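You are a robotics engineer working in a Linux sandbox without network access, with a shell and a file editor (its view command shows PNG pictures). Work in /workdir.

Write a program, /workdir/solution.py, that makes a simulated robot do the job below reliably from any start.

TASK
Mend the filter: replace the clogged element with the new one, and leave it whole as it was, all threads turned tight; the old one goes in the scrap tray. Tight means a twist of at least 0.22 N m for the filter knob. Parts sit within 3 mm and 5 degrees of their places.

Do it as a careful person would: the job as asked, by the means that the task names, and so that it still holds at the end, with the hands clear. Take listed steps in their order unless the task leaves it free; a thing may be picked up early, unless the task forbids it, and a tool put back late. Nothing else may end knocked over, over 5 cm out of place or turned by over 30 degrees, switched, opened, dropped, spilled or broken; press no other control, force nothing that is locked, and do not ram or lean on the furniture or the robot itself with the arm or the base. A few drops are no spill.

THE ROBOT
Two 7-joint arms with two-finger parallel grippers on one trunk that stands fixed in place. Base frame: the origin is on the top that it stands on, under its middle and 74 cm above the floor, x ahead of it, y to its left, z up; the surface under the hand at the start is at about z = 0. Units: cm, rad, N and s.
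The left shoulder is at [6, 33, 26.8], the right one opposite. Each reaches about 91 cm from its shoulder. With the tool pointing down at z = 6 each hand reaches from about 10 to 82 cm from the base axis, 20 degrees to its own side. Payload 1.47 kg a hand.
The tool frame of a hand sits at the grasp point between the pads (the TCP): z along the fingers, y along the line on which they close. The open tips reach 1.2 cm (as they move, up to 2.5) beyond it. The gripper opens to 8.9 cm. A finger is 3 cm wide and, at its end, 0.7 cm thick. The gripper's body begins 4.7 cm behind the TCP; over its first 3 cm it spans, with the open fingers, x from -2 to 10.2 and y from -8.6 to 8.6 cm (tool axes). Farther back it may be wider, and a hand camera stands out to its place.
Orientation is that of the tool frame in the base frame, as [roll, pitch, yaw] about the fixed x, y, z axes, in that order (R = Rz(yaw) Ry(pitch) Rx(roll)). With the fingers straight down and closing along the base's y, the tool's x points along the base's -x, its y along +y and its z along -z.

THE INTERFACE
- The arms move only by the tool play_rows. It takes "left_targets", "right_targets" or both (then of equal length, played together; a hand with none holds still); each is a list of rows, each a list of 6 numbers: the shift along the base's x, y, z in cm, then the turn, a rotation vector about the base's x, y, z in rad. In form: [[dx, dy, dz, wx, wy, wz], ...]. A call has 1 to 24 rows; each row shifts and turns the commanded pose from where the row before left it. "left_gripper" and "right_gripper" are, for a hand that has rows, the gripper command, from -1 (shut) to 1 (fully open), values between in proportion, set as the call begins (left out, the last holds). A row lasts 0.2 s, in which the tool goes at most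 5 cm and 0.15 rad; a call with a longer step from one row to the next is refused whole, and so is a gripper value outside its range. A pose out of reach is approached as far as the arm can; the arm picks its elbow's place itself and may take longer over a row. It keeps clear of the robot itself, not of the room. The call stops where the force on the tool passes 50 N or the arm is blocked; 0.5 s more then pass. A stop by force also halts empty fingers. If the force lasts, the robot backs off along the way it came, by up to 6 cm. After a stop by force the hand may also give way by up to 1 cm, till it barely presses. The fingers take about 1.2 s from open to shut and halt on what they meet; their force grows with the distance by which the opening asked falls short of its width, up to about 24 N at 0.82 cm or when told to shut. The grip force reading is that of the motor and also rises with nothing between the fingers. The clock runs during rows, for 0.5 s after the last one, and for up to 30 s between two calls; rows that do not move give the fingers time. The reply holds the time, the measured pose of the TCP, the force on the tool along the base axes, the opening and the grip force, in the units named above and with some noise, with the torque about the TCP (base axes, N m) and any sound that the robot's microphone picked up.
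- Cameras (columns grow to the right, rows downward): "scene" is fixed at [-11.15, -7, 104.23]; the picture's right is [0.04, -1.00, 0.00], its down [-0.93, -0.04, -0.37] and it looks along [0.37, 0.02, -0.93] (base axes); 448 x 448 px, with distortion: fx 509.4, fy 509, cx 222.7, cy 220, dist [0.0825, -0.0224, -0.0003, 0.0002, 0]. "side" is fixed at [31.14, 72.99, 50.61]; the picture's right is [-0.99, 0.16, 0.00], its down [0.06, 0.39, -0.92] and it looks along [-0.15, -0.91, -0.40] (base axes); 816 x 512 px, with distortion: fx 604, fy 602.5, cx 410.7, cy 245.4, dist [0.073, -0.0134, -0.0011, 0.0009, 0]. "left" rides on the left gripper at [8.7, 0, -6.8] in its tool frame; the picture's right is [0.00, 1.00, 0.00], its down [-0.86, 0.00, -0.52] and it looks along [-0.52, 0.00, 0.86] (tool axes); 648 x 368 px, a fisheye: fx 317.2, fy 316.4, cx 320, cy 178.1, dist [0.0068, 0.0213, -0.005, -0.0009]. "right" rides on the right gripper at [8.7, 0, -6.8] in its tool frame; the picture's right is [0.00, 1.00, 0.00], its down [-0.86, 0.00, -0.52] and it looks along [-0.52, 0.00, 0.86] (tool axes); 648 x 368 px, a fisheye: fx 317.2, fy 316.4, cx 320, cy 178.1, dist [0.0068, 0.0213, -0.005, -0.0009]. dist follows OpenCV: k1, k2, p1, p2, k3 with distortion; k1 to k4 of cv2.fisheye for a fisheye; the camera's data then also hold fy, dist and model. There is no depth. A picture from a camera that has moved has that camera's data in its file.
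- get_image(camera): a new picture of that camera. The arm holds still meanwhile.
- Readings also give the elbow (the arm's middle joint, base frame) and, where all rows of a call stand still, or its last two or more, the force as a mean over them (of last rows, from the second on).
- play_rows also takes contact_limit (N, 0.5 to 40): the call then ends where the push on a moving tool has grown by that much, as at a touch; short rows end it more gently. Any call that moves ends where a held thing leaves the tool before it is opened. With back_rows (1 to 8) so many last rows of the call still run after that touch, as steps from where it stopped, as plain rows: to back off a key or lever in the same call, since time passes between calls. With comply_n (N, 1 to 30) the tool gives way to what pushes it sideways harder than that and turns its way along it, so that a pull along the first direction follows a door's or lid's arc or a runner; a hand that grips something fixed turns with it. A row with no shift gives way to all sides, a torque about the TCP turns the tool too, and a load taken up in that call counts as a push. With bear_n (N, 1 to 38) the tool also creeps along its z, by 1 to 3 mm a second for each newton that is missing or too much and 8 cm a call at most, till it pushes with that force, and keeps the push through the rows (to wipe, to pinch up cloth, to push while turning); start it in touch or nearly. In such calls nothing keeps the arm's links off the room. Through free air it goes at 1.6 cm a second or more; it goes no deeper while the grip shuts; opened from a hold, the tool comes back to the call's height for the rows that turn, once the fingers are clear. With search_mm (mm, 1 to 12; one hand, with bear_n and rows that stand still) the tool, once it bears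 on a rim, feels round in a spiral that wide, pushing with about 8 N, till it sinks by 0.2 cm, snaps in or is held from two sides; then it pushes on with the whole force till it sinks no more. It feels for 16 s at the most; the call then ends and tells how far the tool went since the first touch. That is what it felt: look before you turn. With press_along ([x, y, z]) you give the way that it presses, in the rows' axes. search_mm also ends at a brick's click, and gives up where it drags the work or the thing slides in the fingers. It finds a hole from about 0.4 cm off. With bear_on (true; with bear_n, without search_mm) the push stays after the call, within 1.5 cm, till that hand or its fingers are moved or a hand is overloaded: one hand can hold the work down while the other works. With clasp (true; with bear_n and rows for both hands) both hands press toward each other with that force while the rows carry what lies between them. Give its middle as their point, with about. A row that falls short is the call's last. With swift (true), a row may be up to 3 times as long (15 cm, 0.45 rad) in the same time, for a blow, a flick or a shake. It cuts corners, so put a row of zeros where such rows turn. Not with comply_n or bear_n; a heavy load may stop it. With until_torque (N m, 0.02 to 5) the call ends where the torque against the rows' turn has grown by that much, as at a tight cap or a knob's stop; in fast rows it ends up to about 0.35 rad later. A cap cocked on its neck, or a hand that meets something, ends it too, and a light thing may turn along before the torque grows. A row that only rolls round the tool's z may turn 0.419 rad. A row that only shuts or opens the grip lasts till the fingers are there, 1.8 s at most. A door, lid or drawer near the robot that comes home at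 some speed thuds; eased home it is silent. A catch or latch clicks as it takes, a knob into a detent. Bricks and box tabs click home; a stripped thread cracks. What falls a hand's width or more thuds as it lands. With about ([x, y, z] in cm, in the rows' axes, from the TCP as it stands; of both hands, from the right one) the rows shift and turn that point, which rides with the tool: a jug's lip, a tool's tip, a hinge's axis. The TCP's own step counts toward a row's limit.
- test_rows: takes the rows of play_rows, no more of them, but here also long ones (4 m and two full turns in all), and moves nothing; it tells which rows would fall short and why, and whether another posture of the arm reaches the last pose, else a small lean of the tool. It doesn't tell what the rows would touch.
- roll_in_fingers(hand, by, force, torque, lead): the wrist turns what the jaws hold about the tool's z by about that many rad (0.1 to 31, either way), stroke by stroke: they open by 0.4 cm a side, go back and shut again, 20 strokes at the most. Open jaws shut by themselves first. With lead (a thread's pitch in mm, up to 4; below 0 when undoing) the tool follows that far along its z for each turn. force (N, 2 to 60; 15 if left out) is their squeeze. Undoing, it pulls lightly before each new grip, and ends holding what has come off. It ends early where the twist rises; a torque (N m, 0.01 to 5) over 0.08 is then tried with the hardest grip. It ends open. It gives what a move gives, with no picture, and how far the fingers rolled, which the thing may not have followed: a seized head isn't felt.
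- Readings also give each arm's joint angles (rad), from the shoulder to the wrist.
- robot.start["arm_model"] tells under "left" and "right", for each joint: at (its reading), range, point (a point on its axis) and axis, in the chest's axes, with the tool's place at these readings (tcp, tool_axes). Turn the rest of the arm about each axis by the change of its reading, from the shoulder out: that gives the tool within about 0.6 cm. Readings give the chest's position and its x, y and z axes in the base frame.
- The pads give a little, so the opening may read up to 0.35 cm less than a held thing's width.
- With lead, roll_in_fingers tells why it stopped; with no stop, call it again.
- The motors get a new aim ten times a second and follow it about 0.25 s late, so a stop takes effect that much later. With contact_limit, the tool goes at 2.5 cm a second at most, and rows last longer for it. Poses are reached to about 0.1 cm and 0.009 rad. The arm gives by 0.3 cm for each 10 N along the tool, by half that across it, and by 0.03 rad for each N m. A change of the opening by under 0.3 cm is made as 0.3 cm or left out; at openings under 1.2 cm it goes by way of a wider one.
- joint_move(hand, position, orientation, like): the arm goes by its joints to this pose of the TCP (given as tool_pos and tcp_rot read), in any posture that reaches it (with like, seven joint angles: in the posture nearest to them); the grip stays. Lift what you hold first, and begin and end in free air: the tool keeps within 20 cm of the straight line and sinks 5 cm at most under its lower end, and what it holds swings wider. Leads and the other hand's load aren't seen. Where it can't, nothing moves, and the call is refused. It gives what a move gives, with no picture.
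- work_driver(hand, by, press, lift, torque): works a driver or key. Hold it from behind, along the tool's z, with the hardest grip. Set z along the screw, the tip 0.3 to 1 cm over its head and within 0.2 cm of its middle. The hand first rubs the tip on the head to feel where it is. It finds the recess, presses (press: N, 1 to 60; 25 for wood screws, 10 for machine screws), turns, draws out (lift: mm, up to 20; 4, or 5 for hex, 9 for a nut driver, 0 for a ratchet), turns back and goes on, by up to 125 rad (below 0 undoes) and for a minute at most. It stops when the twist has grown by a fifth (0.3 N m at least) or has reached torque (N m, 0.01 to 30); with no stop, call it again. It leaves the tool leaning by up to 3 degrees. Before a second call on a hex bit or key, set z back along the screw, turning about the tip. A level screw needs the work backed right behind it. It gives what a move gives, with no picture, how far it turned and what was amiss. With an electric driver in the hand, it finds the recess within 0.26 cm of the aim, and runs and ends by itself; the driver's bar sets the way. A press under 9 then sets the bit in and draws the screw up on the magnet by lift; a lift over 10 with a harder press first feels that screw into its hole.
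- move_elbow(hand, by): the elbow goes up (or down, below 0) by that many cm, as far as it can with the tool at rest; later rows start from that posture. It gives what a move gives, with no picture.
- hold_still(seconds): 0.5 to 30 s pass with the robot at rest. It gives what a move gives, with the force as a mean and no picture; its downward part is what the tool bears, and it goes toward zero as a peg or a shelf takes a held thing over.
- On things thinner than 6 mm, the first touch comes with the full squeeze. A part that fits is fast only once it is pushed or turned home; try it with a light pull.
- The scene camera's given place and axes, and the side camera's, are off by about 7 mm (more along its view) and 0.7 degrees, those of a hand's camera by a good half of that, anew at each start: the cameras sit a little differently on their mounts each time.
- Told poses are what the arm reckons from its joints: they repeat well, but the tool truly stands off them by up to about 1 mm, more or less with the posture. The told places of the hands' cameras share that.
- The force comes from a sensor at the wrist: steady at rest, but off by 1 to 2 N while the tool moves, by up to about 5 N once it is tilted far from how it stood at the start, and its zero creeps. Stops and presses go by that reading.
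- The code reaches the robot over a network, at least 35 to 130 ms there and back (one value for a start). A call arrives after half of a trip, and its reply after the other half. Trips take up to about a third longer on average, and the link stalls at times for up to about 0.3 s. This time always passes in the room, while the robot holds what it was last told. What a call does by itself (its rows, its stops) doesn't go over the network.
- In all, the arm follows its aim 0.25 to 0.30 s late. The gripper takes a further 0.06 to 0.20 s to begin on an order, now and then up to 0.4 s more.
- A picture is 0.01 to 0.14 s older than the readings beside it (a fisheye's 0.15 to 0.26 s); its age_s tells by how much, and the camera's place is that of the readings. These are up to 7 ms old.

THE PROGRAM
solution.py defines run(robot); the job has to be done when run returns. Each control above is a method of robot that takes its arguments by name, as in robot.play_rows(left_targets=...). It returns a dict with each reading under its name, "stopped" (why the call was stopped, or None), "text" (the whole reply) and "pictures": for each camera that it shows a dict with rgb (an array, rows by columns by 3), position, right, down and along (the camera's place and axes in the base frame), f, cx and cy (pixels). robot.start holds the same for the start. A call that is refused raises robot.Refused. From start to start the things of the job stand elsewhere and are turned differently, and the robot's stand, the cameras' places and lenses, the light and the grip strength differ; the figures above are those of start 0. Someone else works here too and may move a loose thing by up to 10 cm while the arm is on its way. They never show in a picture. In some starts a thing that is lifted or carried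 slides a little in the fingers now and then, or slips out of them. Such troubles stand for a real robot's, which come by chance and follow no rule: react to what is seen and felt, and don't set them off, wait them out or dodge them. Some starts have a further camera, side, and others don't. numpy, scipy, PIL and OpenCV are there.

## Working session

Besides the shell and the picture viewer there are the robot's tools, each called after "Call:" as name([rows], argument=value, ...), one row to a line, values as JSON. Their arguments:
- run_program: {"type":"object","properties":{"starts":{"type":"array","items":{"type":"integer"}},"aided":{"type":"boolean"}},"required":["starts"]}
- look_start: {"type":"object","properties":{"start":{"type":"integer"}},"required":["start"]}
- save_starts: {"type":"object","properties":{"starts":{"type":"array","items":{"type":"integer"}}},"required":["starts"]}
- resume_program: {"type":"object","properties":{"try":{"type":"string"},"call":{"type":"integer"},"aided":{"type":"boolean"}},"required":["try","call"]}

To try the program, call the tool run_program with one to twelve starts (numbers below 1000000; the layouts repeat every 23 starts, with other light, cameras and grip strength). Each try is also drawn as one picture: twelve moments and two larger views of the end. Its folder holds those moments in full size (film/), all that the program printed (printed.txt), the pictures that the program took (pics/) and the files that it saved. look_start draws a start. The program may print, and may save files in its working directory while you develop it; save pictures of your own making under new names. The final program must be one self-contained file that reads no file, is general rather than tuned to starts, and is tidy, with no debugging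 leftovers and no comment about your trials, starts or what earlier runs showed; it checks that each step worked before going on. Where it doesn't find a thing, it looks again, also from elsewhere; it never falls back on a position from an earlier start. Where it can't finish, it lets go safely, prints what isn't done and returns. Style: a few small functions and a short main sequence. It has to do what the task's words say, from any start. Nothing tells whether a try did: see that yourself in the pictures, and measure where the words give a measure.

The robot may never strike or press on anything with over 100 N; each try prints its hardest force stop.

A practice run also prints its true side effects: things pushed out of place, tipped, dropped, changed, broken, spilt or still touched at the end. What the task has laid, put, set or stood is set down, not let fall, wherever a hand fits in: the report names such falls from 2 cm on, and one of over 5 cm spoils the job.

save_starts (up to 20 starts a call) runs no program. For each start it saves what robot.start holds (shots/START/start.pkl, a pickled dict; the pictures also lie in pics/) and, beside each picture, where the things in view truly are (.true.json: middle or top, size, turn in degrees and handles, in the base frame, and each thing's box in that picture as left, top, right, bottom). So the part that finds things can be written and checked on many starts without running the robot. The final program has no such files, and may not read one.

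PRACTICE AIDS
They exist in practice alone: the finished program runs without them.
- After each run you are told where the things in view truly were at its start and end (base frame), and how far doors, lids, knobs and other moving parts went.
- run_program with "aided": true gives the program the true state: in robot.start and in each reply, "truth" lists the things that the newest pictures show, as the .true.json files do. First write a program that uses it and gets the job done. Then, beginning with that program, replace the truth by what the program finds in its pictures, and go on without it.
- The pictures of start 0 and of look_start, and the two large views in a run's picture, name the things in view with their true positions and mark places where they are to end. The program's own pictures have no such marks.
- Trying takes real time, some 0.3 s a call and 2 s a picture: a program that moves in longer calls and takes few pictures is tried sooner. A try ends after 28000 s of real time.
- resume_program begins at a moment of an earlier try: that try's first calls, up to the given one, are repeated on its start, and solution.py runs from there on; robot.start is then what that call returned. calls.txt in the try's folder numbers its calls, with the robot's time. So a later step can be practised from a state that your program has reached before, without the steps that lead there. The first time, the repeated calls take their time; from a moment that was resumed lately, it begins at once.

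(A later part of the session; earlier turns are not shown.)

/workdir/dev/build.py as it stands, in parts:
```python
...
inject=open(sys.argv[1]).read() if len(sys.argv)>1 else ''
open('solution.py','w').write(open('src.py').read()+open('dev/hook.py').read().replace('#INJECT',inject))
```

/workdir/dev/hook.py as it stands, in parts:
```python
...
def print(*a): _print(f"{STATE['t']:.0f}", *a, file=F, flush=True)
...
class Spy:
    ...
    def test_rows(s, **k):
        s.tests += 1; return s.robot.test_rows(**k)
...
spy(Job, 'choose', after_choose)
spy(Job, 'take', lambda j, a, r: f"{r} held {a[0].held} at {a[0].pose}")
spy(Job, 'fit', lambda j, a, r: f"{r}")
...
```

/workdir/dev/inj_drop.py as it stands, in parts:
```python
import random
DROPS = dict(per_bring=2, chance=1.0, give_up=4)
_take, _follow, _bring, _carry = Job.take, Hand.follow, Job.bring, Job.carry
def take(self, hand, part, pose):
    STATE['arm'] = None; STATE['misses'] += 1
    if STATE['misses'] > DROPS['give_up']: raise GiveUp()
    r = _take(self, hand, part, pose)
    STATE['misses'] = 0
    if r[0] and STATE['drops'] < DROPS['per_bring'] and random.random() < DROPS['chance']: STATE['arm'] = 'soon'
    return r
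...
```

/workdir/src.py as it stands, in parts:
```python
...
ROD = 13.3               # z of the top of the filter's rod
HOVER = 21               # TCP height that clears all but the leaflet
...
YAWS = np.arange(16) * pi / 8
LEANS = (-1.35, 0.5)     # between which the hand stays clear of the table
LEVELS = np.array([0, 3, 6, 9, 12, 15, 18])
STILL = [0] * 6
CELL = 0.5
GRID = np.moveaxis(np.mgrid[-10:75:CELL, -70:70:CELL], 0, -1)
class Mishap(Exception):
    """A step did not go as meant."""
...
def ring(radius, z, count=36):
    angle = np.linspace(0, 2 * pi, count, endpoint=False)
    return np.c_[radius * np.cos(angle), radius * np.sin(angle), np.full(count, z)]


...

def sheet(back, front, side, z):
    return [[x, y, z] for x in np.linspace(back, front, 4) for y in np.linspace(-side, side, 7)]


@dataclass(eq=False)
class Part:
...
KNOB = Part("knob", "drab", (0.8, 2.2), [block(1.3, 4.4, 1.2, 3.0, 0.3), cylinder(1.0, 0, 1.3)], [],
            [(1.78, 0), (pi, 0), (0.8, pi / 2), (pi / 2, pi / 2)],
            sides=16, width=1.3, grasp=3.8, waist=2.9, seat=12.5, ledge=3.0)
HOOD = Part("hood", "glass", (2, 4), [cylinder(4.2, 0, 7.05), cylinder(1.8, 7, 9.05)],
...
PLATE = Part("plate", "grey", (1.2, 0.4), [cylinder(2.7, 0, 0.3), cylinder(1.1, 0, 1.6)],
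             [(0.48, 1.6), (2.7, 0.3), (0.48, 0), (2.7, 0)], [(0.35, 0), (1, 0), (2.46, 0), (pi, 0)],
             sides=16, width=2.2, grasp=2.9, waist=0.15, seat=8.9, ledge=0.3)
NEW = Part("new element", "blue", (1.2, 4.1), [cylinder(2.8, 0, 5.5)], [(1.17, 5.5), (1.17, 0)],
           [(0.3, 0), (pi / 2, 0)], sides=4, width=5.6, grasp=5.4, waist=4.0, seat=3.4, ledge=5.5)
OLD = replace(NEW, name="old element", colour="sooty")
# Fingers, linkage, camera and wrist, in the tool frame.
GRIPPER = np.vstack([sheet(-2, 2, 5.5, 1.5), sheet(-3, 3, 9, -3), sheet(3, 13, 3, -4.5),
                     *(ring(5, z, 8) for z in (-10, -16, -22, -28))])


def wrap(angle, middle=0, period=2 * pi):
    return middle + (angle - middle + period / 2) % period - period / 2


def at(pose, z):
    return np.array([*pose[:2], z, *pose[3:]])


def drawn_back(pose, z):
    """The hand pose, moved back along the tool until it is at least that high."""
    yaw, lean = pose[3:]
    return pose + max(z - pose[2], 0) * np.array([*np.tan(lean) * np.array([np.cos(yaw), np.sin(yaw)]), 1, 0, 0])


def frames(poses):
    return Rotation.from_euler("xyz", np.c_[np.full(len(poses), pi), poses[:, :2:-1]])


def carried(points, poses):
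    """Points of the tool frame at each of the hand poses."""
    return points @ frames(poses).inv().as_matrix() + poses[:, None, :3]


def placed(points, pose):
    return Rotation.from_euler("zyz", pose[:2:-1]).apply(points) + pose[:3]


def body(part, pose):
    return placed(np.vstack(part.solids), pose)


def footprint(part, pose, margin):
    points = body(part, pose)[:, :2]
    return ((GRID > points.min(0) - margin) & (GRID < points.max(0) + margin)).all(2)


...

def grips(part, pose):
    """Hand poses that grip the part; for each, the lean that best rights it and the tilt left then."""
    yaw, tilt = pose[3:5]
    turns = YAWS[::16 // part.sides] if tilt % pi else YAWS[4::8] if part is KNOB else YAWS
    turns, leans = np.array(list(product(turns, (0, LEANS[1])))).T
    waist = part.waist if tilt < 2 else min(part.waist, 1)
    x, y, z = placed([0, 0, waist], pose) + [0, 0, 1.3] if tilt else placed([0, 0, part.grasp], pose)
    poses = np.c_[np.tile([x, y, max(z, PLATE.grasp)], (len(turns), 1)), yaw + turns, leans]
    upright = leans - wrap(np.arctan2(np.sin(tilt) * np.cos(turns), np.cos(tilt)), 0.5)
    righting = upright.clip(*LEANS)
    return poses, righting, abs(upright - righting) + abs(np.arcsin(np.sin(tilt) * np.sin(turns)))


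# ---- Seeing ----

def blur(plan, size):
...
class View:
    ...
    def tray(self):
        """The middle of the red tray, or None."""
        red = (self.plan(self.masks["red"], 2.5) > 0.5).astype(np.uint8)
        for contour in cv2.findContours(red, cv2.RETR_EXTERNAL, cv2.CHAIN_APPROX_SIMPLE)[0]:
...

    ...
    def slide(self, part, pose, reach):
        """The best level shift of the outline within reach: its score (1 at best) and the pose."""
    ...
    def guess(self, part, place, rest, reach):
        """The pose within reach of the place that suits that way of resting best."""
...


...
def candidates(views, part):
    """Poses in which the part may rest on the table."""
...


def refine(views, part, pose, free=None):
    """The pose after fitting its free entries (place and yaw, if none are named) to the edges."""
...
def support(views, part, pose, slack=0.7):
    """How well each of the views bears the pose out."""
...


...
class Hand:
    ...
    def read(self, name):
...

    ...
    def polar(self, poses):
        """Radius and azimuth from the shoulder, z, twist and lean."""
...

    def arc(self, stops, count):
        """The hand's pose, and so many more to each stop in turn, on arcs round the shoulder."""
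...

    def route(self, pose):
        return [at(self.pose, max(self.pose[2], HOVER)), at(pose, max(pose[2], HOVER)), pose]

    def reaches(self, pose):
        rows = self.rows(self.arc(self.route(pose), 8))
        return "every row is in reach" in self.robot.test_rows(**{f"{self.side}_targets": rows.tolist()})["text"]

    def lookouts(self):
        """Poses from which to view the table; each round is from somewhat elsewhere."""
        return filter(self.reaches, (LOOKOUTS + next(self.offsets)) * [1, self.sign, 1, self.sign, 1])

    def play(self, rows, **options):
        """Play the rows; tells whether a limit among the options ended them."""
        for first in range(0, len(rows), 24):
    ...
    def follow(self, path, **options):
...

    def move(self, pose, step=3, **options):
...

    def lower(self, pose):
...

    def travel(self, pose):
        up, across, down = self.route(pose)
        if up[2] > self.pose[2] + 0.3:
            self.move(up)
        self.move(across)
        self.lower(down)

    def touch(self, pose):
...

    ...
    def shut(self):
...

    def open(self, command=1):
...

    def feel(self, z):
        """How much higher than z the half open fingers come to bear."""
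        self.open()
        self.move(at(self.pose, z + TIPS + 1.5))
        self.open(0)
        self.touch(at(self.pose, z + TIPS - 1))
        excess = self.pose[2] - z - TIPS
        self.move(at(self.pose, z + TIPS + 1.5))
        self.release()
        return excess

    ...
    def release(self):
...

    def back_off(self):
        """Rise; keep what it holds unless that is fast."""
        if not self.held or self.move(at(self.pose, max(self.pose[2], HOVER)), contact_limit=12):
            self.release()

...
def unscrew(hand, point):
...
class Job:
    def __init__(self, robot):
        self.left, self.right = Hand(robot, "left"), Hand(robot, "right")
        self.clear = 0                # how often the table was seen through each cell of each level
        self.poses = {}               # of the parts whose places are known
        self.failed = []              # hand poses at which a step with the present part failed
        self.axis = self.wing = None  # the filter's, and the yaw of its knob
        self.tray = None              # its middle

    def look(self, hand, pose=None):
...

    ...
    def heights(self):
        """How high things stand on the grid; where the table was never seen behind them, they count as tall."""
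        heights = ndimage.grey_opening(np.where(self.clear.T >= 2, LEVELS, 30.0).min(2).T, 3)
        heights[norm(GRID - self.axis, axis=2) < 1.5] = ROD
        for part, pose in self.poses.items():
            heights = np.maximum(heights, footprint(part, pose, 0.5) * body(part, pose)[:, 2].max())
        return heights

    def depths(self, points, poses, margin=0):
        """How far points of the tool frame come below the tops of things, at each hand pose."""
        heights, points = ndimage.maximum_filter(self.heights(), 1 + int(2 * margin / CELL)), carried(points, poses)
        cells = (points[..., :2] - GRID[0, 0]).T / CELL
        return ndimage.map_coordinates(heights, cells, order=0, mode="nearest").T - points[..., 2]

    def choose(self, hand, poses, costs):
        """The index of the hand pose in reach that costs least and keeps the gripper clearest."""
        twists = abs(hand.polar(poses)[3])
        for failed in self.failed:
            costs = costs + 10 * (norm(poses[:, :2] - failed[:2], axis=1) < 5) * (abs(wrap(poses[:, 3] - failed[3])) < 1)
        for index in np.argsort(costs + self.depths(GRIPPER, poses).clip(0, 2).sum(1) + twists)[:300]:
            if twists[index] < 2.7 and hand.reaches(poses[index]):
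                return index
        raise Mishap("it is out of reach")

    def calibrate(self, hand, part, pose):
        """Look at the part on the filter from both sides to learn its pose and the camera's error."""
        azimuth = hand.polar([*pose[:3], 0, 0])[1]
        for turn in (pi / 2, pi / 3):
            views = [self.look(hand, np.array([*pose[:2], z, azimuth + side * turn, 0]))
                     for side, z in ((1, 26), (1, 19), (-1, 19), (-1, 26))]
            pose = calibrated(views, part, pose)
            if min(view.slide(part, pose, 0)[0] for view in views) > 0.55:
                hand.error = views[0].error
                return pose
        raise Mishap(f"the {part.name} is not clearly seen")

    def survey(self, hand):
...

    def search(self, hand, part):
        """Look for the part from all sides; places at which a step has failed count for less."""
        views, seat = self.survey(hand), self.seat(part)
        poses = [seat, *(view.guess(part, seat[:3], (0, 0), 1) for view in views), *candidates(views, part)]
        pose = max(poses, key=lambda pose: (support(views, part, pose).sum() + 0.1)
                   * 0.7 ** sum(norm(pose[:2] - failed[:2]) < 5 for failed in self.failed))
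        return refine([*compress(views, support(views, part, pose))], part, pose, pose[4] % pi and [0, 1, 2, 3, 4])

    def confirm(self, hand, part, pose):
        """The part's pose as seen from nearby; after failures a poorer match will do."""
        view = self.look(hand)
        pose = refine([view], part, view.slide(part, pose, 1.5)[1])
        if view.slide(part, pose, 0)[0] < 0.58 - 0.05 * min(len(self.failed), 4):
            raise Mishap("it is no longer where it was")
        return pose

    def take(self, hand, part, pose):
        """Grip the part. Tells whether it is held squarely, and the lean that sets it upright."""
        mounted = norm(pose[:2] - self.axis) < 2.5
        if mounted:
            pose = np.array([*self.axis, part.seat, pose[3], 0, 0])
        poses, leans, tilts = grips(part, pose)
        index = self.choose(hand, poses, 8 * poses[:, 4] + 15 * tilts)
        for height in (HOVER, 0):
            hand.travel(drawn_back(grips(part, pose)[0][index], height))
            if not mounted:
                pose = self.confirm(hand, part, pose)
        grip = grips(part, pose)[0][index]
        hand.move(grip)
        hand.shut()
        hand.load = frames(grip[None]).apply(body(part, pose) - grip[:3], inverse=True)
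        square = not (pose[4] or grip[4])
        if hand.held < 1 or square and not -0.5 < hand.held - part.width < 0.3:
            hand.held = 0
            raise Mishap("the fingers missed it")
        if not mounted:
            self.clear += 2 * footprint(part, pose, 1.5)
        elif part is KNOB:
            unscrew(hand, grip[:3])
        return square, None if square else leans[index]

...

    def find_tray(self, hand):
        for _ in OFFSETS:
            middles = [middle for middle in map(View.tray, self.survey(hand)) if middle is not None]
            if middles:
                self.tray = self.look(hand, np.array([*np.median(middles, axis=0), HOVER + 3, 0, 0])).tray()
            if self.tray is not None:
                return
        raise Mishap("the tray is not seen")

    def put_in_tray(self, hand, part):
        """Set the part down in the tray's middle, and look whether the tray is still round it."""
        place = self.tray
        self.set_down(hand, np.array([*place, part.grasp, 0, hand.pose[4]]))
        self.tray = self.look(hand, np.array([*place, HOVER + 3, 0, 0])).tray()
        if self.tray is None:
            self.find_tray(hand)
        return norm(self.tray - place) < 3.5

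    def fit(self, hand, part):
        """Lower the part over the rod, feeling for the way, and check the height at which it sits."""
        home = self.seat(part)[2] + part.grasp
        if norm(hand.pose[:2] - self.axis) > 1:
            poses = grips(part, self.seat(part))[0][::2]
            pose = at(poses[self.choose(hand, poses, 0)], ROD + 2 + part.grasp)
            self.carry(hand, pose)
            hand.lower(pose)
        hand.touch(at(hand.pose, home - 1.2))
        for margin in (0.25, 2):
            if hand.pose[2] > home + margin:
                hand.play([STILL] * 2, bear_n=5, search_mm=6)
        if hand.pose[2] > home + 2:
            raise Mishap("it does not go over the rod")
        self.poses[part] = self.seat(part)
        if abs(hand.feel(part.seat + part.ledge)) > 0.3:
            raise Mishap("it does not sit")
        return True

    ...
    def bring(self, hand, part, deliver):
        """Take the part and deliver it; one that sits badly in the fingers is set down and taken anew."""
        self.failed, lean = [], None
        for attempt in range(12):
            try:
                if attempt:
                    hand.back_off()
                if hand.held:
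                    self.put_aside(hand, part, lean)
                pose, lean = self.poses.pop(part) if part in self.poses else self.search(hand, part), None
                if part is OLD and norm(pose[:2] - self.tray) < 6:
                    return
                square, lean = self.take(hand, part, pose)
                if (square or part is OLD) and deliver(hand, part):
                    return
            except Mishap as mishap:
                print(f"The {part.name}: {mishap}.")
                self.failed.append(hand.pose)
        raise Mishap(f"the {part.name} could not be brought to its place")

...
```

```bash
cd /workdir && awk '$1>=560 && $1<=680' runs/022_start26/log.txt | cut -c1-260 | head -40; grep -h "fell short\|short" runs/024_start25/printed.txt | cut -c1-400 | head; grep -n "short" runs/022_start26/calls.txt | head -5; ls runs/022_start26 runs/024_start25
```

```text
562 search plate [20.73 50.21  1.6   0.    3.14  0.  ] mid [20.73 50.21  0.8 ] truth [20.7, 50.1, 0.8] yaw -174.0 tilt 180 cpu 6.8
562 choose [20.73 50.21  2.9   0.79  0.5 ] twist -0.08 of 32 tests 7 
571 confirm plate [20.62 50.32  1.6   0.    3.14  0.  ] shift [-0.11  0.11  0.  ] truth [20.7, 50.1, 0.8] yaw -174.0 tilt 180 
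580 confirm plate [20.87 50.2   1.6   0.    3.14  0.  ] shift [ 0.24 -0.11  0.  ] truth [20.7, 50.1, 0.8] yaw -174.0 tilt 180 
583 take plate (False, np.float64(-1.35)) held 5.36 at [20.87 50.27  2.99  0.78  0.5 ] 
591 choose [26.   60.    2.9   5.5  -1.35] twist -1.72 of 1680 tests 3 
593 carry z [5 5 5 5 5 5 5 5 5 5 5 5 5 5 5 5 5 5 4 5]
595    >> ["left hand out of reach, approached as far as the arm can: row 7 (row 7: the arm would meet the robot's body; s"]
595 The plate: the arm fell short.
602 choose [26.   60.    2.9   5.5  -1.35] twist -1.72 of 1680 tests 3 
604 carry z [5 5 5 5 5 5 5 5 5 5 5 5 4 5]
604    >> ["left hand out of reach, approached as far as the arm can: row 1 (row 1: the arm would meet the robot's body; s"]
604 The plate: the arm fell short.
611 choose [26.   60.    2.9   5.5  -1.35] twist -1.72 of 1680 tests 3 
613 carry z [5 5 5 5 5 5 5 5 5 5 5 5 4 5]
614    >> ["left hand out of reach, approached as far as the arm can: row 1 (row 1: the arm would meet the robot's body; s"]
614 The plate: the arm fell short.
621 choose [26.   58.    2.9   5.5  -1.35] twist -1.68 of 1680 tests 1 
623 carry z [5 5 5 5 5 5 5 5 5 5 5 5 4 5]
624    >> ["left hand out of reach, approached as far as the arm can: row 1 (row 1: the arm would meet the robot's body; s"]
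624 The plate: the arm fell short.
631 choose [26.   58.    2.9   5.5  -1.35] twist -1.68 of 1680 tests 1 
633 carry z [5 5 5 5 5 5 5 5 5 5 5 5 4 5]
634    >> ["left hand out of reach, approached as far as the arm can: row 1 (row 1: the arm would meet the robot's body; s"]
634 The plate: the arm fell short.
640 choose [26.   60.    2.9   5.5  -1.35] twist -1.72 of 1680 tests 3 
642    >> ["left hand out of reach, approached as far as the arm can: row 6 (row 6: the arm would meet the robot's body; s"]
642 carry z [5 5 5 5 5 5 5 5 5 5 5 5 4 5]
643    >> ["left hand out of reach, approached as far as the arm can: row 1 (row 1: the arm would meet the robot's body; s"]
643 The plate: the arm fell short.
650 choose [26.   60.    2.9   5.5  -1.35] twist -1.72 of 1680 tests 3 
652    >> ["left hand out of reach, approached as far as the arm can: row 6 (row 6: the arm would meet the robot's body; s"]
652 The plate: the arm fell short.
658 choose [26.   60.    2.9   5.5  -1.35] twist -1.72 of 1680 tests 3 
660    >> ["left hand out of reach, approached as far as the arm can: row 6 (row 6: the arm would meet the robot's body; s"]
660 The plate: the arm fell short.
660 LOST plate truth [23.9, 53.9, 4.3] yaw 148.0 tilt 143
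668 Stopped: the arm fell short. Not done: open filter, scrap old element, fit new element, close filter.
676 torques [] 0
676 END
30 24 -1.18 -1.05 NO left hand would fall short: row 9, 11, 12, 13, 14, 15, 16 (row 9: the arm would meet the robot's body; short by 1.5 cm and 0.0 rad
30 24 -1.18 -1.35 the arm fell short
runs/022_start26:
calls.txt
film
film.png
heights.npz
log.pkl
log.txt
pics
printed.txt
solution.py

runs/024_start25:
arm.pkl
calls.txt
film
film.png
pics
printed.txt
solution.py
```

```bash
cd /workdir && cat runs/024_start25/printed.txt | cut -c1-330 | head -70; tail -45 solution.py
```

```text
28 54 1.57 -1.05 twist 0.8 z 3.0 [-1.21  0.29  1.01  2.88 -1.74  1.27  2.98] [14.11 41.9  53.99] []
28 54 1.57 -1.35 twist 0.8 z 3.5 [ 1.2   0.82 -0.96  2.81 -1.16  0.67  3.05] [18.51 12.59 44.5 ] ['stopped in row 7 (left hand): the force on the tool changed ']
32 56 1.57 -1.05 twist 0.8 z 3.0 [ 1.32  1.15 -1.1   2.9   0.03 -0.01  1.88] [17.51  7.39 36.6 ] []
32 56 1.57 -1.35 twist 0.9 z 3.5 [ 1.5   1.43 -0.94  2.8   0.12  0.24  2.08] [12.3   3.9  27.88] ['stopped in row 7 (left hand): the force on the tool changed ']
30 54 1.96 -1.05 twist 1.2 z 2.9 [ 1.31  1.07 -1.14  2.71  0.14  0.53  1.94] [17.41  8.4  39.  ] []
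30 54 1.96 -1.35 twist 1.3 z 3.6 [ 1.36  1.29 -1.02  2.58  0.07  0.73  2.12] [16.51  5.7  32.23] ['stopped in row 6 (left hand): the force on the tool changed ']
32 20 -1.57 -1.05 twist -1.1 z 3.0 [ 2.27 -0.28 -2.48  2.76  1.19  0.93 -2.9 ] [16.3  40.18 53.79] []
32 20 -1.57 -1.35 twist -1.1 z 3.6 [ 2.06 -0.61 -2.49  2.65  0.99  1.04 -2.96] [18.41 49.21 48.48] ['stopped in row 6 (left hand): the force on the tool changed ']
30 28 -1.57 -1.05 twist -1.4 z 3.0 [ 1.99 -0.29 -2.53  2.73  0.86  1.02 -2.87] [13.9  43.19 53.6 ] []
30 28 -1.57 -1.35 twist -1.3 z 3.5 [ 1.73 -0.65 -2.46  2.61  0.62  1.1  -2.81] [12.5 53.1 47.7] ['stopped in row 6 (left hand): the force on the tool changed ']
30 36 -1.57 -1.05 twist -1.7 z 3.0 [ 1.75 -0.39 -2.52  2.58  0.56  1.1  -2.78] [11.66 47.5  52.2 ] []
30 36 -1.57 -1.35 twist -1.7 z 3.5 [ 1.58 -0.72 -2.48  2.43  0.4   1.25 -2.71] [ 9.42 55.39 46.1 ] ['stopped in row 7 (left hand): the force on the tool changed ']
28 44 1.57 -1.05 twist 1.1 z 3.0 [ 1.99  1.03 -1.09  2.94  0.36  0.54  1.92] [-0.5  7.  39.8] []
28 44 1.57 -1.35 twist 1.1 z 3.6 [ 1.88  1.08 -0.94  2.8  -0.03  0.74  2.34] [ 1.8  5.7 37.9] ['stopped in row 7 (left hand): the force on the tool changed ']
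30 44 1.96 -1.05 twist 1.5 z 3.0 [ 1.68  1.12 -1.16  2.64  0.36  0.88  1.94] [ 7.89  5.42 37.8 ] []
30 44 1.96 -1.35 twist 1.5 z 3.7 [ 1.64  1.29 -1.03  2.49  0.23  1.07  2.08] [ 8.49  3.89 32.29] ['stopped in row 6 (left hand): the force on the tool changed ']
30 24 -1.18 -1.05 NO left hand would fall short: row 9, 11, 12, 13, 14, 15, 16 (row 9: the arm would meet the robot's body; short by 1.5 cm and 0.0 rad
30 24 -1.18 -1.35 the arm fell short
34 24 -1.96 -1.05 twist -1.7 z 7.0 [ 0.88  0.64 -1.16  2.41  1.1   1.75 -3.06] [21.9  21.41 49.1 ] ['the left wrist leant on something, up to 47 N', 'stopped in row 6 (left hand): the arm was blocked; the comma']
34 24 -1.96 -1.35 twist -1.7 z 15.0 [ 1.92 -0.4  -2.26  2.39  0.64  1.5  -2.6 ] [14.8  45.3  52.39] ['the left wrist leant on something, up to 50 N', 'stopped in row 3 (left hand): the arm was blocked (hand on s']
        self.right.stow()

    def fit_new_element(self):
        self.bring(self.left, NEW, self.fit)

    def close_filter(self):
        for part in (PLATE, HOOD):
            self.bring(self.left, part, self.fit)
        self.bring(self.left, KNOB, self.screw_on)
        self.left.stow()


def run(robot):
    job = Job(robot)
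    steps = [job.find_filter, job.open_filter, job.scrap_old_element, job.fit_new_element, job.close_filter]
    try:
        while steps:
            steps[0]()
            steps.pop(0)
    except (Mishap, robot.Refused) as trouble:
        print(f"Stopped: {trouble}. Not done: {', '.join(step.__name__.replace('_', ' ') for step in steps)}.")
        for hand in (job.left, job.right):
            with suppress(Mishap, robot.Refused):
                hand.let_go()


def run(robot):
    np.set_printoptions(suppress=True, precision=2, linewidth=200)
    h = Hand(robot, 'left'); Hand(robot, 'right').stow()
    for x, y, yaw in [(28, 54, 1.57), (32, 56, 1.57), (30, 54, 1.96), (32, 20, -1.57), (30, 28, -1.57), (30, 36, -1.57), (28, 44, 1.57), (30, 44, 1.96), (30, 24, -1.18), (34, 24, -1.96)]:
        for lean in (-1.05, -1.35):
            try:
                h.travel(np.array([x, y, 21, yaw, 0]))
                stops = [np.array([x, y, 21, yaw, lean]), np.array([x, y, 3, yaw, lean])]
                text = robot.test_rows(left_targets=h.rows(h.arc(stops, 8)).tolist())['text']
                if 'every row' not in text:
                    print(x, y, yaw, lean, 'NO', text[:130].replace('\n', ' ')); continue
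                h.move(stops[0]); h.move(stops[1], contact_limit=8)
                print(x, y, yaw, lean, f"twist {h.twist:.1f} z {h.pose[2]:.1f}", h.read('joint angles'), h.read('elbow'), [l[:60] for l in h.reply['text'].split('\n') if 'leant' in l or 'stopped' in l])
                if lean < -1.2: robot.get_image(camera='scene')
            except Mishap as m: print(x, y, yaw, lean, m)
            try:
                h.move(at(h.pose, 21)); h.move(np.array([x, y, 21, yaw, 0]))
            except Mishap as m: print('back', m)
    import pickle; pickle.dump(robot.start['arm_model'], open('arm.pkl', 'wb'))
```

```bash
cd /workdir && cat dev/hmap.py dev/hm2.py | head -60; grep -h "scrap tray" runs/0{14,15,18,19,20,21,22}*/printed.txt | head -5; cat dev/t4.py; cat dev/data.py
```

```text
import sys,numpy as np,cv2
from PIL import Image
out=sys.argv[1]; ims=[]
for a in sys.argv[2:]:
    r,_,i=a.partition('@'); H=np.load(r+'/heights.npz')['arr_0'].astype(float); h=H[int(i or 0)]
    im=cv2.applyColorMap((np.sqrt(h/30)*255).astype(np.uint8),cv2.COLORMAP_VIRIDIS)[::-1,::-1,::-1]
    im=cv2.resize(np.ascontiguousarray(im),None,fx=2,fy=2,interpolation=cv2.INTER_NEAREST)
    for x in range(0,71,10):
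        for y in range(-60,61,10):
            cv2.circle(im,(int((70-y)*4),int((75-x)*4)),2 if x==0 or y==0 else 1,(255,255,255),-1)
    cv2.putText(im,a,(2,12),0,0.4,(255,0,0)); ims.append(im)
while len(ims)%2: ims.append(ims[0]*0)
Image.fromarray(np.vstack([np.hstack(ims[i:i+2]) for i in range(0,len(ims),2)])).save(out)
import sys; sys.path[:0]=['.','dev']
from data import *
import src as S, cv2
ims=[]
for run in sys.argv[1:]:
    L=load(run); j=S.Job.__new__(S.Job); j.clear=0; j.poses={}; j.axis=np.array(L[0]['T']['filter knob']['centre'][:2]); tint=None
    for l in L[:10]:
        v=S.View(pic(l),np.zeros(6),tint); tint=v.tint
        j.clear+=np.array([v.plan(v.masks['table'],z)>0.9 for z in S.LEVELS])
    h=j.heights()
    im=cv2.applyColorMap((h/30*255).astype(np.uint8),cv2.COLORMAP_TURBO)[::-1,::-1,::-1]
    im=cv2.resize(np.ascontiguousarray(im),None,fx=2,fy=2,interpolation=cv2.INTER_NEAREST)
    for x in range(0,71,10):
        for y in range(-60,61,10): cv2.circle(im,(int((70-y)*4),int((75-x)*4)),2 if x==0 or y==0 else 1,(255,255,255),-1)
    cv2.putText(im,run,(2,12),0,0.4,(255,255,255)); ims.append(im[:,:440])
Image.fromarray(np.vstack([np.hstack(ims[i:i+3]) for i in range(0,len(ims),3)])).save('v/a.png')
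# scores of the true pose in confirm views
import sys; sys.path[:0]=['.','dev']
from data import *
import src as S, cv2
from multiprocessing import Pool
NAMES={'knob':'filter knob','hood':'filter hood','plate':'hold-down plate','new element':'new element','old element':'clogged element'}
P={p.name:p for p in (S.KNOB,S.HOOD,S.PLATE,S.NEW,S.OLD)}
def f(run):
    L=load(run); cal={l['side']:l['cal'] for l in L if 'cal' in l}; out=[]
    for l in L:
        if not l['tag'].startswith('confirm '): continue
        part=P[l['tag'][8:]]; T=l['T'].get(NAMES[part.name])
        if not T or np.linalg.norm(np.array(T['centre'][:2])-l['pic']['position'][:2])>22 or T['centre'][2]>5: continue
        v=S.View(pic(l),*cal[l['side']]); tt=np.radians(T['tilt']); tt=min(tt,np.pi-tt) if 'element' in part.name else tt
        rest=min([(0,0),*part.rests],key=lambda q:abs(q[0]-tt))
        p=v.guess(part,(*T['centre'][:2],0),rest,2.5); s=v.slide(part,p,0)[0]; im=None
        if s<0.65:
            R=90; Z=200/(2*R); u,w=v.project(np.array(T['centre'])).astype(int)
            im=np.array(Image.fromarray(v.picture['rgb']).crop((u-R,w-R,u+R,w+R)).resize((200,200),Image.BICUBIC))
            pts,n=v.outline(part,p); uv=v.project(S.placed(pts,p)); a,b=np.rint(uv).astype(int).clip(-1,[648,368]).T; g=(n.conj()**2*v.edges[b,a]).real
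            for q,k in zip(uv,g): cv2.circle(im,tuple(((q-[u-R,w-R]+.5)*Z).astype(int)),1,(0,255,0) if k>.5 else (255,255,0) if k>0.1 else (255,0,0),-1)
            cv2.putText(im,f"{run[5:]} {T['tilt']} {s:.2f}",(2,12),0,0.4,(255,0,255))
        out.append((part.name,round(rest[0],1),s,im,np.linalg.norm((lambda b:(b.min(0)+b.max(0))/2)(S.body(part,p))[:2]-T["centre"][:2])))
    return out
with Pool(2) as p: R=sum(p.map(f,sorted(glob.glob('runs/%s_*'%sys.argv[1])),1),[])
import collections; D=collections.defaultdict(list)
for r in R: D[r[:2]].append((r[2],r[4]))
for k,v in sorted(D.items()): print(k,len(v),np.percentile(np.array(v)[:,0],[0,10,25,50]).round(2),np.percentile(np.array(v)[:,1],[50,75,90]).round(2))
ims=[r[3] for r in sorted(R,key=lambda r:r[:2]) if r[3] is not None][:48]
while len(ims)%8: ims.append(ims[0]*0)
Image.fromarray(np.vstack([np.hstack(ims[i:i+8]) for i in range(0,len(ims),8)])).save('v/m.png')
import pickle,glob,numpy as np
from PIL import Image
def load(run):
    L=pickle.load(open(run+'/log.pkl','rb'))
    fs=[f for f in sorted(glob.glob(run+'/pics/*.png'),key=lambda f:int(f.split('/')[-1].split('_')[0])) if not f.split('/')[-1].startswith('000') and ('left' in f or 'right' in f)]
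    assert len(fs)==len(L),(run,len(fs),len(L))
    for l,f in zip(L,fs): l['file']=f; l['T']={t['name']:t for t in l.get('truth') or []}
    return L
def pic(l): return {**l['pic'],'rgb':np.array(Image.open(l['file']).convert('RGB'))}
RUNS=[r for r in sorted(glob.glob('runs/01[345]_*')) if r not in('runs/014_start6',)]
```

```bash
cd /workdir && python dev/hmap.py v/a.png runs/022_start23@3 runs/022_start28@3 runs/022_start29@3 runs/022_start31@3 && python dev/t4.py 022
```

```text
('hood', 0) 37 [0.37 0.83 0.86 0.88] [0.11 0.16 0.2 ]
('hood', 1.6) 27 [0.07 0.39 0.56 0.73] [0.4  0.63 0.86]
('hood', 2.5) 8 [0.4  0.4  0.43 0.51] [0.49 0.68 0.86]
('hood', 3.1) 2 [0.75 0.76 0.77 0.78] [0.08 0.08 0.08]
('knob', 0) 32 [0.8  0.9  0.92 0.94] [0.13 0.18 0.22]
('knob', 0.8) 3 [0.35 0.4  0.49 0.62] [0.92 0.97 1.  ]
('knob', 1.6) 5 [0.3  0.33 0.36 0.42] [1.43 1.7  2.66]
('knob', 1.8) 32 [0.36 0.67 0.82 0.9 ] [0.33 0.52 0.71]
('knob', 3.1) 8 [0.   0.04 0.62 0.87] [0.2  1.08 3.28]
('new element', 0) 32 [0.86 0.91 0.94 0.97] [0.1  0.15 0.18]
('new element', 1.6) 27 [0.42 0.55 0.84 0.88] [0.16 0.2  0.57]
('old element', 0) 14 [0.61 0.62 0.66 0.92] [0.2  0.24 0.29]
('plate', 0) 40 [0.29 0.95 0.96 0.97] [0.1  0.19 0.23]
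('plate', 0.3) 3 [0.95 0.95 0.95 0.95] [0.4  0.41 0.42]
('plate', 1) 1 [0.78 0.78 0.78 0.78] [0.2 0.2 0.2]
('plate', 3.1) 10 [0.81 0.83 0.86 0.88] [0.18 0.21 0.24]
```

View /workdir/v/a.png

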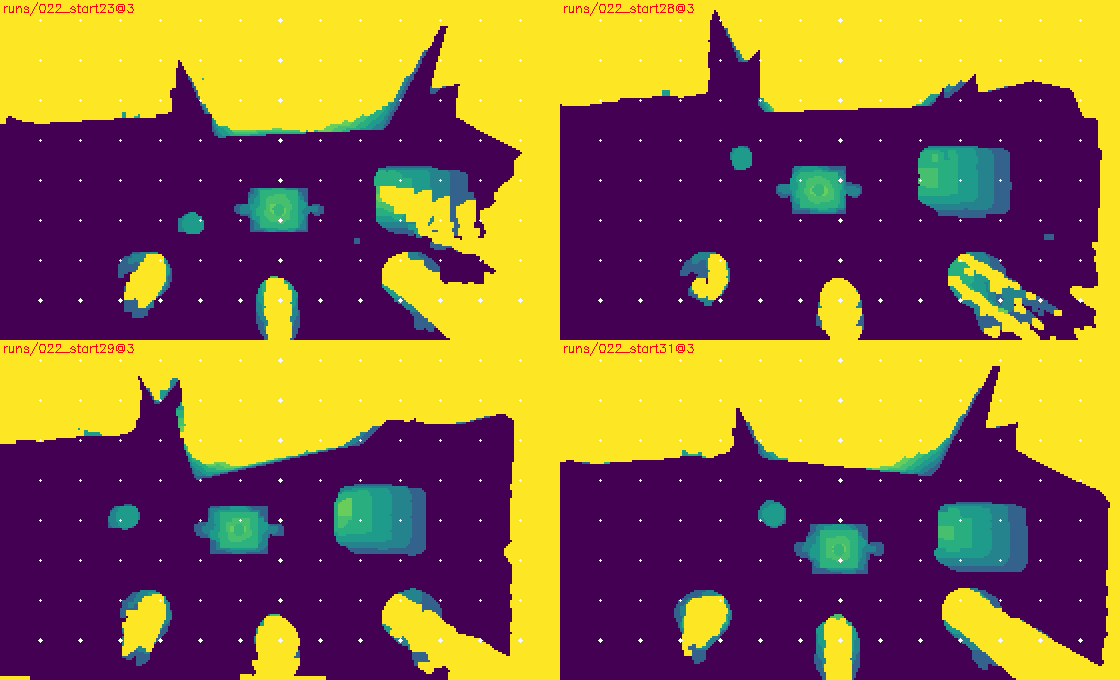

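View /workdir/v/m.png

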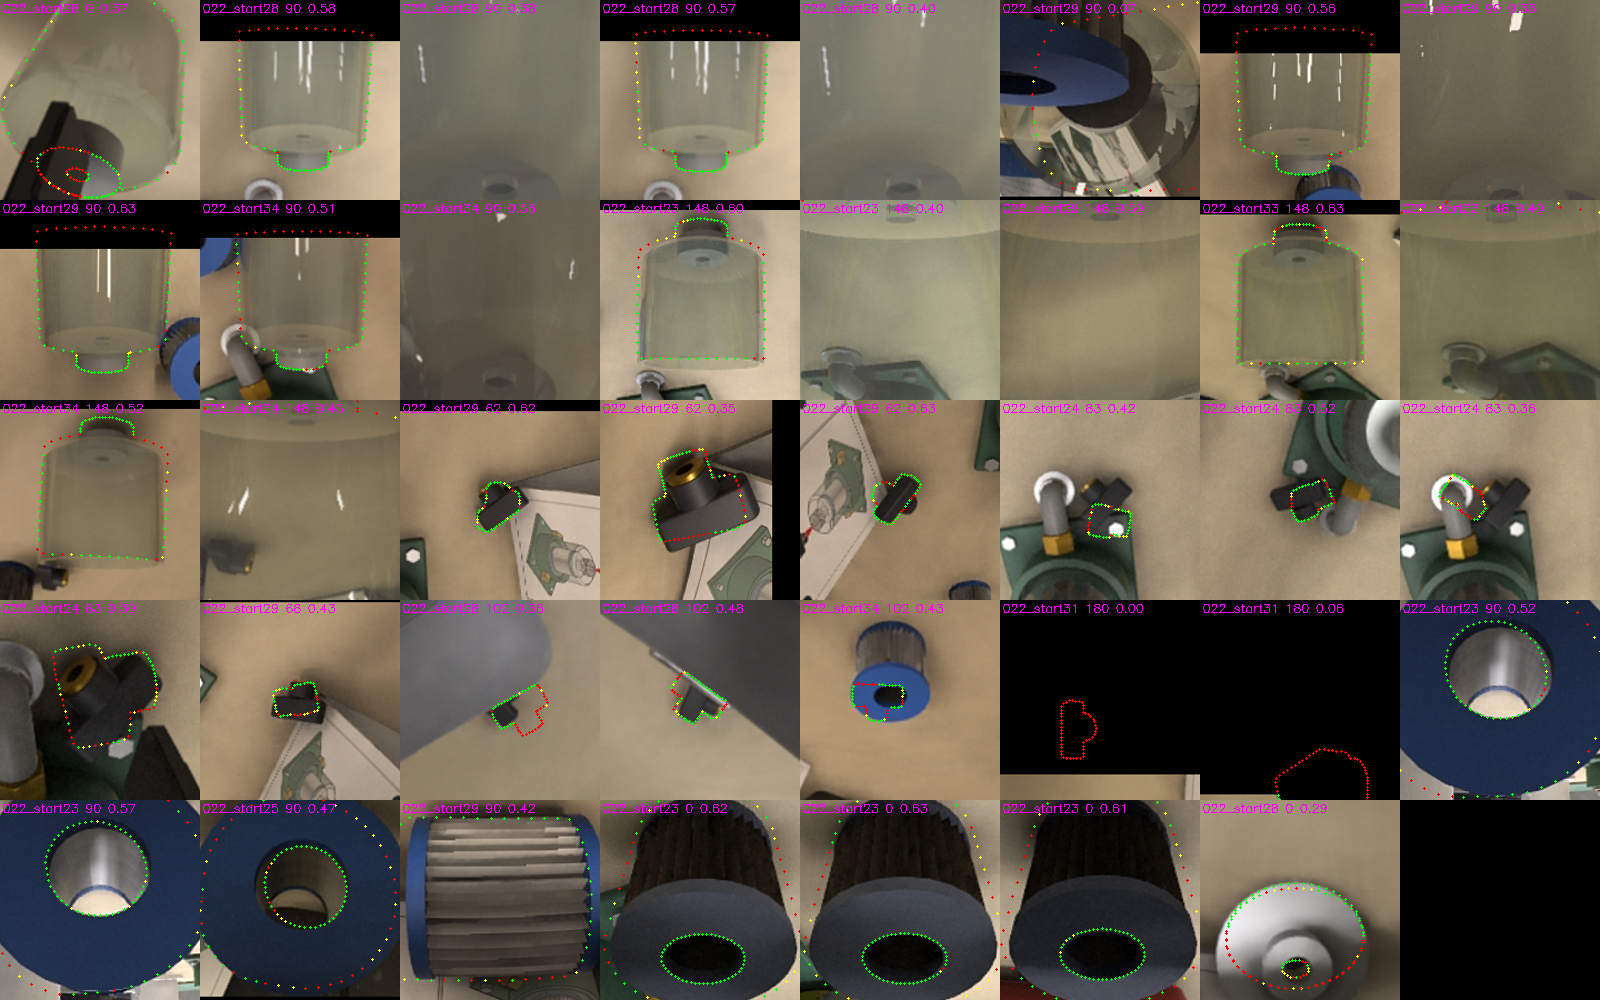

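```bash
cd /workdir && cp src.py dev/src_v5.py && python - <<'EOF'
s=open('src.py').read()
def rep(a,b,n=1):
    global s
    assert s.count(a)==n,(a,s.count(a))
    s=s.replace(a,b)
rep('''LEANS = (-1.35, 0.5)     # between which the hand stays clear of the table
''','''LEAN = 0.5               # at which the camera still clears the table
''')
rep('''def sheet(back, front, side, z):
    return [[x, y, z] for x in np.linspace(back, front, 4) for y in np.linspace(-side, side, 7)]


''','')
rep("grasp=3.8, waist=2.9","grasp=3.8, waist=2.4")
rep("grasp=5.4, waist=4.0","grasp=5.4, waist=3.6")
rep('''GRIPPER = np.vstack([sheet(-2, 2, 5.5, 1.5), sheet(-3, 3, 9, -3), sheet(3, 13, 3, -4.5),
                     *(ring(5, z, 8) for z in (-10, -16, -22, -28))])
''','''GRIPPER = np.vstack([*product((-1.5, 0, 1.5), (-5, 5), [1.5]), *product((-3, 0, 3), (-9, -6, 6, 9), [-3]),
                     *product((4, 7, 10, 13), (-3, 0, 3), [-4.5]),
                     ring(5, -10, 8), ring(5, -16, 8), ring(7, -22, 12), ring(10, -28, 12)])
''')
rep('''def drawn_back(pose, z):''','''def eased(pose):
    return np.array([*pose[:4], np.clip(pose[4], -LEAN, LEAN)])


def drawn_back(pose, z):''')
a=s.index('def grips(part, pose):'); b=s.index('# ---- Seeing ----')
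s=s[:a]+'''def grips(part, pose):
    """Hand poses that grip the part; for each, the lean that best rights it, and how awkward that is."""
    yaw, tilt = pose[3:5]
    turns = YAWS[::16 // part.sides] if tilt > 0.7 and tilt != pi else YAWS[4::8] if part is KNOB else YAWS
    turns, leans = np.array(list(product(turns, (0, LEAN, -LEAN)))).T
    waist = part.waist if tilt < 2 else min(part.waist, 1)
    x, y, z = placed([0, 0, waist], pose) + [0, 0, 1.3] if tilt > 0.7 else placed([0, 0, part.grasp], pose)
    poses = np.c_[np.tile([x, y, max(z, PLATE.grasp)], (len(turns), 1)), yaw + turns, leans]
    upright = leans - wrap(np.arctan2(np.sin(tilt) * np.cos(turns), np.cos(tilt)), 0.5)
    righting = upright.clip(-1.35 if part is PLATE else -1.05, LEAN)
    askew = abs(upright - righting) + abs(np.arcsin(np.sin(tilt) * np.sin(turns)))
    return poses, righting, (4 if tilt else 40) * abs(leans) + 5 * abs(righting) + 15 * askew


'''+s[b:]
a=s.index('    def route(self, pose):'); b=s.index('    def lookouts(self):')
s=s[:a]+'''    def route(self, pose):
        """Up, across and down to the pose; the hand leans far only on the spot."""
        up, over = (at(end, max(end[2], HOVER)) for end in (self.pose, pose))
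        return [up, eased(over), over, pose]

    def can_follow(self, path):
        rows = self.rows(path[np.linspace(0, len(path) - 1, 25).round().astype(int)])
        return "every row is in reach" in self.robot.test_rows(**{f"{self.side}_targets": rows.tolist()})["text"]

    def reaches(self, pose):
        return self.can_follow(self.arc(self.route(at(pose, pose[2] - 1.5)), 6))

'''+s[b:]
rep('''        up, across, down = self.route(pose)
        if up[2] > self.pose[2] + 0.3:
            self.move(up)
        self.move(across)
        self.lower(down)
''','''        for stop in self.route(pose)[:-1]:
            if abs(self.rows(self.arc([stop], 1)) / [0.2, 0.2, 0.2, 0.02, 0.02, 0.02]).max() > 1:
                self.move(stop)
        self.lower(pose)

    def rise(self, **options):
        up = at(self.pose, max(self.pose[2], HOVER))
        return self.move(up, **options) or self.move(eased(up), **options)
''')
rep('''        self.open()
        self.move(at(self.pose, max(self.pose[2], HOVER)))
''','''        self.open()
        self.rise()
''')
rep("if not self.held or self.move(at(self.pose, max(self.pose[2], HOVER)), contact_limit=12):","if not self.held or self.rise(contact_limit=12):")
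rep('''        self.failed = []              # hand poses at which a step with the present part failed
''','''        self.sought = []              # poses at which the present part was sought since it was last held
        self.chosen = []              # hand poses chosen since a part was last taken or set down
''')
rep('''        heights[norm(GRID - self.axis, axis=2) < 1.5] = ROD
''','''        heights[(norm(GRID - self.axis, axis=2) < 9) & (heights > 0)] = 4.5
        heights[norm(GRID - self.axis, axis=2) < 1.5] = ROD
        if self.tray is not None:
            heights[(abs(GRID - self.tray) < 10).all(2)] = 4
''')
rep("def depths(self, points, poses, margin=0):","def depths(self, points, poses, margin):")
a=s.index('    def choose(self'); b=s.index('    def calibrate(self')
s=s[:a]+'''    def choose(self, hand, poses, costs):
        """The index of the hand pose in reach that costs least, keeps the gripper clear and has not just failed."""
        twists = abs(hand.polar(poses)[3])
        costs = costs + twists + 3 * self.depths(GRIPPER, poses, 0.5).clip(0, 2).sum(1)
        for failed in self.chosen:
            costs += 30 * (norm(poses[:, :2] - failed[:2], axis=1) < 5) * (abs(wrap(poses[:, 3] - failed[3])) < 1)
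        for index in np.argsort(costs)[:300]:
            if twists[index] < 2.7 and hand.reaches(poses[index]):
                self.chosen.append(poses[index])
                return index
        raise Mishap("it is out of reach")

'''+s[b:]
a=s.index('    def search(self'); b=s.index('    def find_tray(self')
s=s[:a]+'''    def search(self, hand, part):
        """Look for the part on the filter and on the table; places where it was sought in vain count for less."""
        views, seat = self.survey(hand), self.seat(part)
        hanging = [view.guess(part, seat[:3], (tilt, 0), 2.5) for view in views for tilt in (0, 0.25, 0.5)]
        pose = max([seat, *hanging, *candidates(views, part)], key=lambda pose: (support(views, part, pose).sum() + 0.1)
                   * 0.75 ** sum(norm(pose[:2] - sought[:2]) < 4 for sought in self.sought))
        return refine([*compress(views, support(views, part, pose))], part, pose, pose[4] % pi and [0, 1, 2, 3, 4])

    def confirm(self, hand, part, pose):
        """The part's pose as seen from nearby; after failures a poorer match will do."""
        view = self.look(hand)
        pose = refine([view], part, view.slide(part, pose, 1.5)[1])
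        if view.slide(part, pose, 0)[0] < (0.48 if pose[4] else 0.6) - 0.04 * min(len(self.sought), 4):
            raise Mishap("it is no longer where it was")
        return pose

    def take(self, hand, part, pose):
        """Grip the part. Tells the lean that sets it upright, or None if it is held squarely."""
        self.sought.append(pose)
        mounted = norm(pose[:2] - self.axis) < 2.5 and abs(pose[4]) < 0.2
        if mounted:
            pose = np.array([*self.axis, part.seat, pose[3], 0, 0])
        poses, leans, costs = grips(part, pose)
        index = self.choose(hand, poses, costs)
        for height in (HOVER, 0):
            hand.travel(drawn_back(grips(part, pose)[0][index], height))
            if not mounted:
                pose = self.confirm(hand, part, pose)
        grip = grips(part, pose)[0][index]
        hand.move(grip)
        hand.shut()
        hand.load = frames(grip[None]).apply(body(part, pose) - grip[:3], inverse=True)
        if hand.held < 1:
            hand.held = 0
            raise Mishap("the fingers missed it")
        if not mounted:
            self.clear += 2 * footprint(part, pose, 1.5)
        elif part is KNOB:
            unscrew(hand, grip[:3])
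        self.sought, self.chosen = [], []
        return leans[index] if pose[4] or grip[4] or not -0.5 < hand.held - part.width < 0.3 else None

    def carry(self, hand, pose):
        """Take the load to over that hand pose, no higher than it takes to clear what is on the way."""
        path = hand.path(at(pose, hand.pose[2]), 2)
        points = np.vstack([GRIPPER, *(hand.load * [share, share, 1] for share in (0, 0.5, 1))])
        ceiling = np.maximum(path[:, 2] - carried(hand.load, path)[..., 2].min(1) + ROD + 2, HOVER)
        needed = np.minimum(path[:, 2] + self.depths(points, path, 2).max(1) + 2, ceiling)
        steps = np.arange(len(path))
        path[:, 2] = (needed - 3 * abs(steps - steps[:, None])).max(1)
        if not hand.can_follow(np.vstack([hand.pose, path])):
            path[:, 2] = path[:, 2].clip(HOVER)
        if hand.move(path[0], contact_limit=15):
            raise Mishap("it is held fast")
        hand.follow(path)

    def set_down(self, hand, pose):
        """Carry the load to that place and lower it until it is borne; after failures, with more care."""
        self.carry(hand, eased(pose))
        above = at(pose, pose[2] + 1 + len(self.chosen) - carried(hand.load, pose[None])[..., 2].min())
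        if pose[4] >= -LEAN:
            hand.lower(above)
        elif hand.reaches(pose):
            hand.travel(above)
        else:
            raise Mishap("the hand cannot lean that far")
        if not hand.touch(at(pose, 1.5)):
            raise Mishap("nothing bears it")
        self.chosen = []
        hand.release()

    def put_aside(self, hand, part, lean=None):
        """Set the part down on free table: as it stands or, well away from tall things, at that lean."""
        room, space = (ndimage.distance_transform_edt(self.heights() <= z)[::4, ::4] * CELL for z in (0, ROD))
        spots = GRID[::4, ::4]
        radius = norm(spots - hand.shoulder, axis=2)
        free = (room > 5) & (radius > 24) & (radius < 54) & (spots[..., 0] > 15)
        free &= hand.sign * (spots[..., 1] - self.axis[1]) > 10
        costs = 3 * np.maximum(8.5 - room, 0) + 0.3 * norm(spots - hand.pose[:2], axis=2)
        costs += (lean is not None) * 3 * np.maximum(15 - space, 0)
        yaws = YAWS[4::8] if (lean or 0) < -LEAN else YAWS
        poses = np.array([[*spot, part.grasp, yaw, lean or 0] for spot in spots[free] for yaw in yaws])
        pose = poses[self.choose(hand, poses, np.repeat(costs[free], len(yaws)))]
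        self.set_down(hand, pose)
        if lean is None:
            self.poses[part] = np.array([*pose[:2], 0, pose[3] + pi / 2, 0, 0])
        return True

'''+s[b:]
a=s.index('    def put_in_tray(self'); b=s.index('        hand.touch(at(hand.pose, home - 1.2))')
s=s[:a]+'''    def put_in_tray(self, hand, part):
        """Set the part down near the tray's middle, and look whether the tray is still round it."""
        poses = np.array([[*self.tray + [out, 0], part.grasp, yaw, hand.pose[4]] for out in range(4) for yaw in YAWS])
        pose = eased(poses[self.choose(hand, poses, 5 * poses[:, 0])])
        self.set_down(hand, pose)
        self.tray = self.look(hand, np.array([*pose[:2], HOVER + 3, 0, 0])).tray()
        if self.tray is None:
            self.find_tray(hand)
        return norm(self.tray - pose[:2]) < 4.5

    def fit(self, hand, part):
        """Lower the part over the rod, feeling for the way, and check the height at which it sits."""
        home = part.seat + part.grasp
        if norm(hand.pose[:2] - self.axis) > 1:
            poses = np.array([[*self.axis, home, yaw, 0] for yaw in YAWS])
            pose = at(poses[self.choose(hand, poses, 0)], ROD + 2 + part.grasp)
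            self.carry(hand, pose)
            hand.lower(pose)
'''+s[b:]
a=s.index('        self.failed, lean = [], None'); b=s.index('        raise Mishap(f"the {part.name} could not')
s=s[:a]+'''        lean = None
        for attempt in range(20):
            try:
                if attempt:
                    hand.back_off()
                if hand.held:
                    self.put_aside(hand, part, lean)
                pose, lean = self.poses.pop(part) if part in self.poses else self.search(hand, part), None
                if part is OLD and norm(pose[:2] - self.tray) < 6:
                    return
                lean = self.take(hand, part, pose)
                if lean is not None and part is not OLD:
                    self.put_aside(hand, part, lean)
                elif deliver(hand, part):
                    return
            except Mishap as mishap:
                print(f"The {part.name}: {mishap}.")
'''+s[b:]
open('src.py','w').write(s)

h=open('dev/hook.py').read()
h=h.replace('''f"{r} held {a[0].held} at {a[0].pose}"''','''f"{'True' if r is None else 'lean %.2f' % r} held {a[0].held} at {a[0].pose}"''')
open('dev/hook.py','w').write(h)
i=open('dev/inj_drop.py').read()
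i=i.replace("if r[0] and","if r is None and").replace("give_up=4","give_up=6")
open('dev/inj_drop.py','w').write(i)
EOF
grep -n "failed\|LEANS" src.py; wc -l src.py; python -c "import src"
```

```text
560:        """The index of the hand pose in reach that costs least, keeps the gripper clear and has not just failed."""
563:        for failed in self.chosen:
564:            costs += 30 * (norm(poses[:, :2] - failed[:2], axis=1) < 5) * (abs(wrap(poses[:, 3] - failed[3])) < 1)
796 src.py
```

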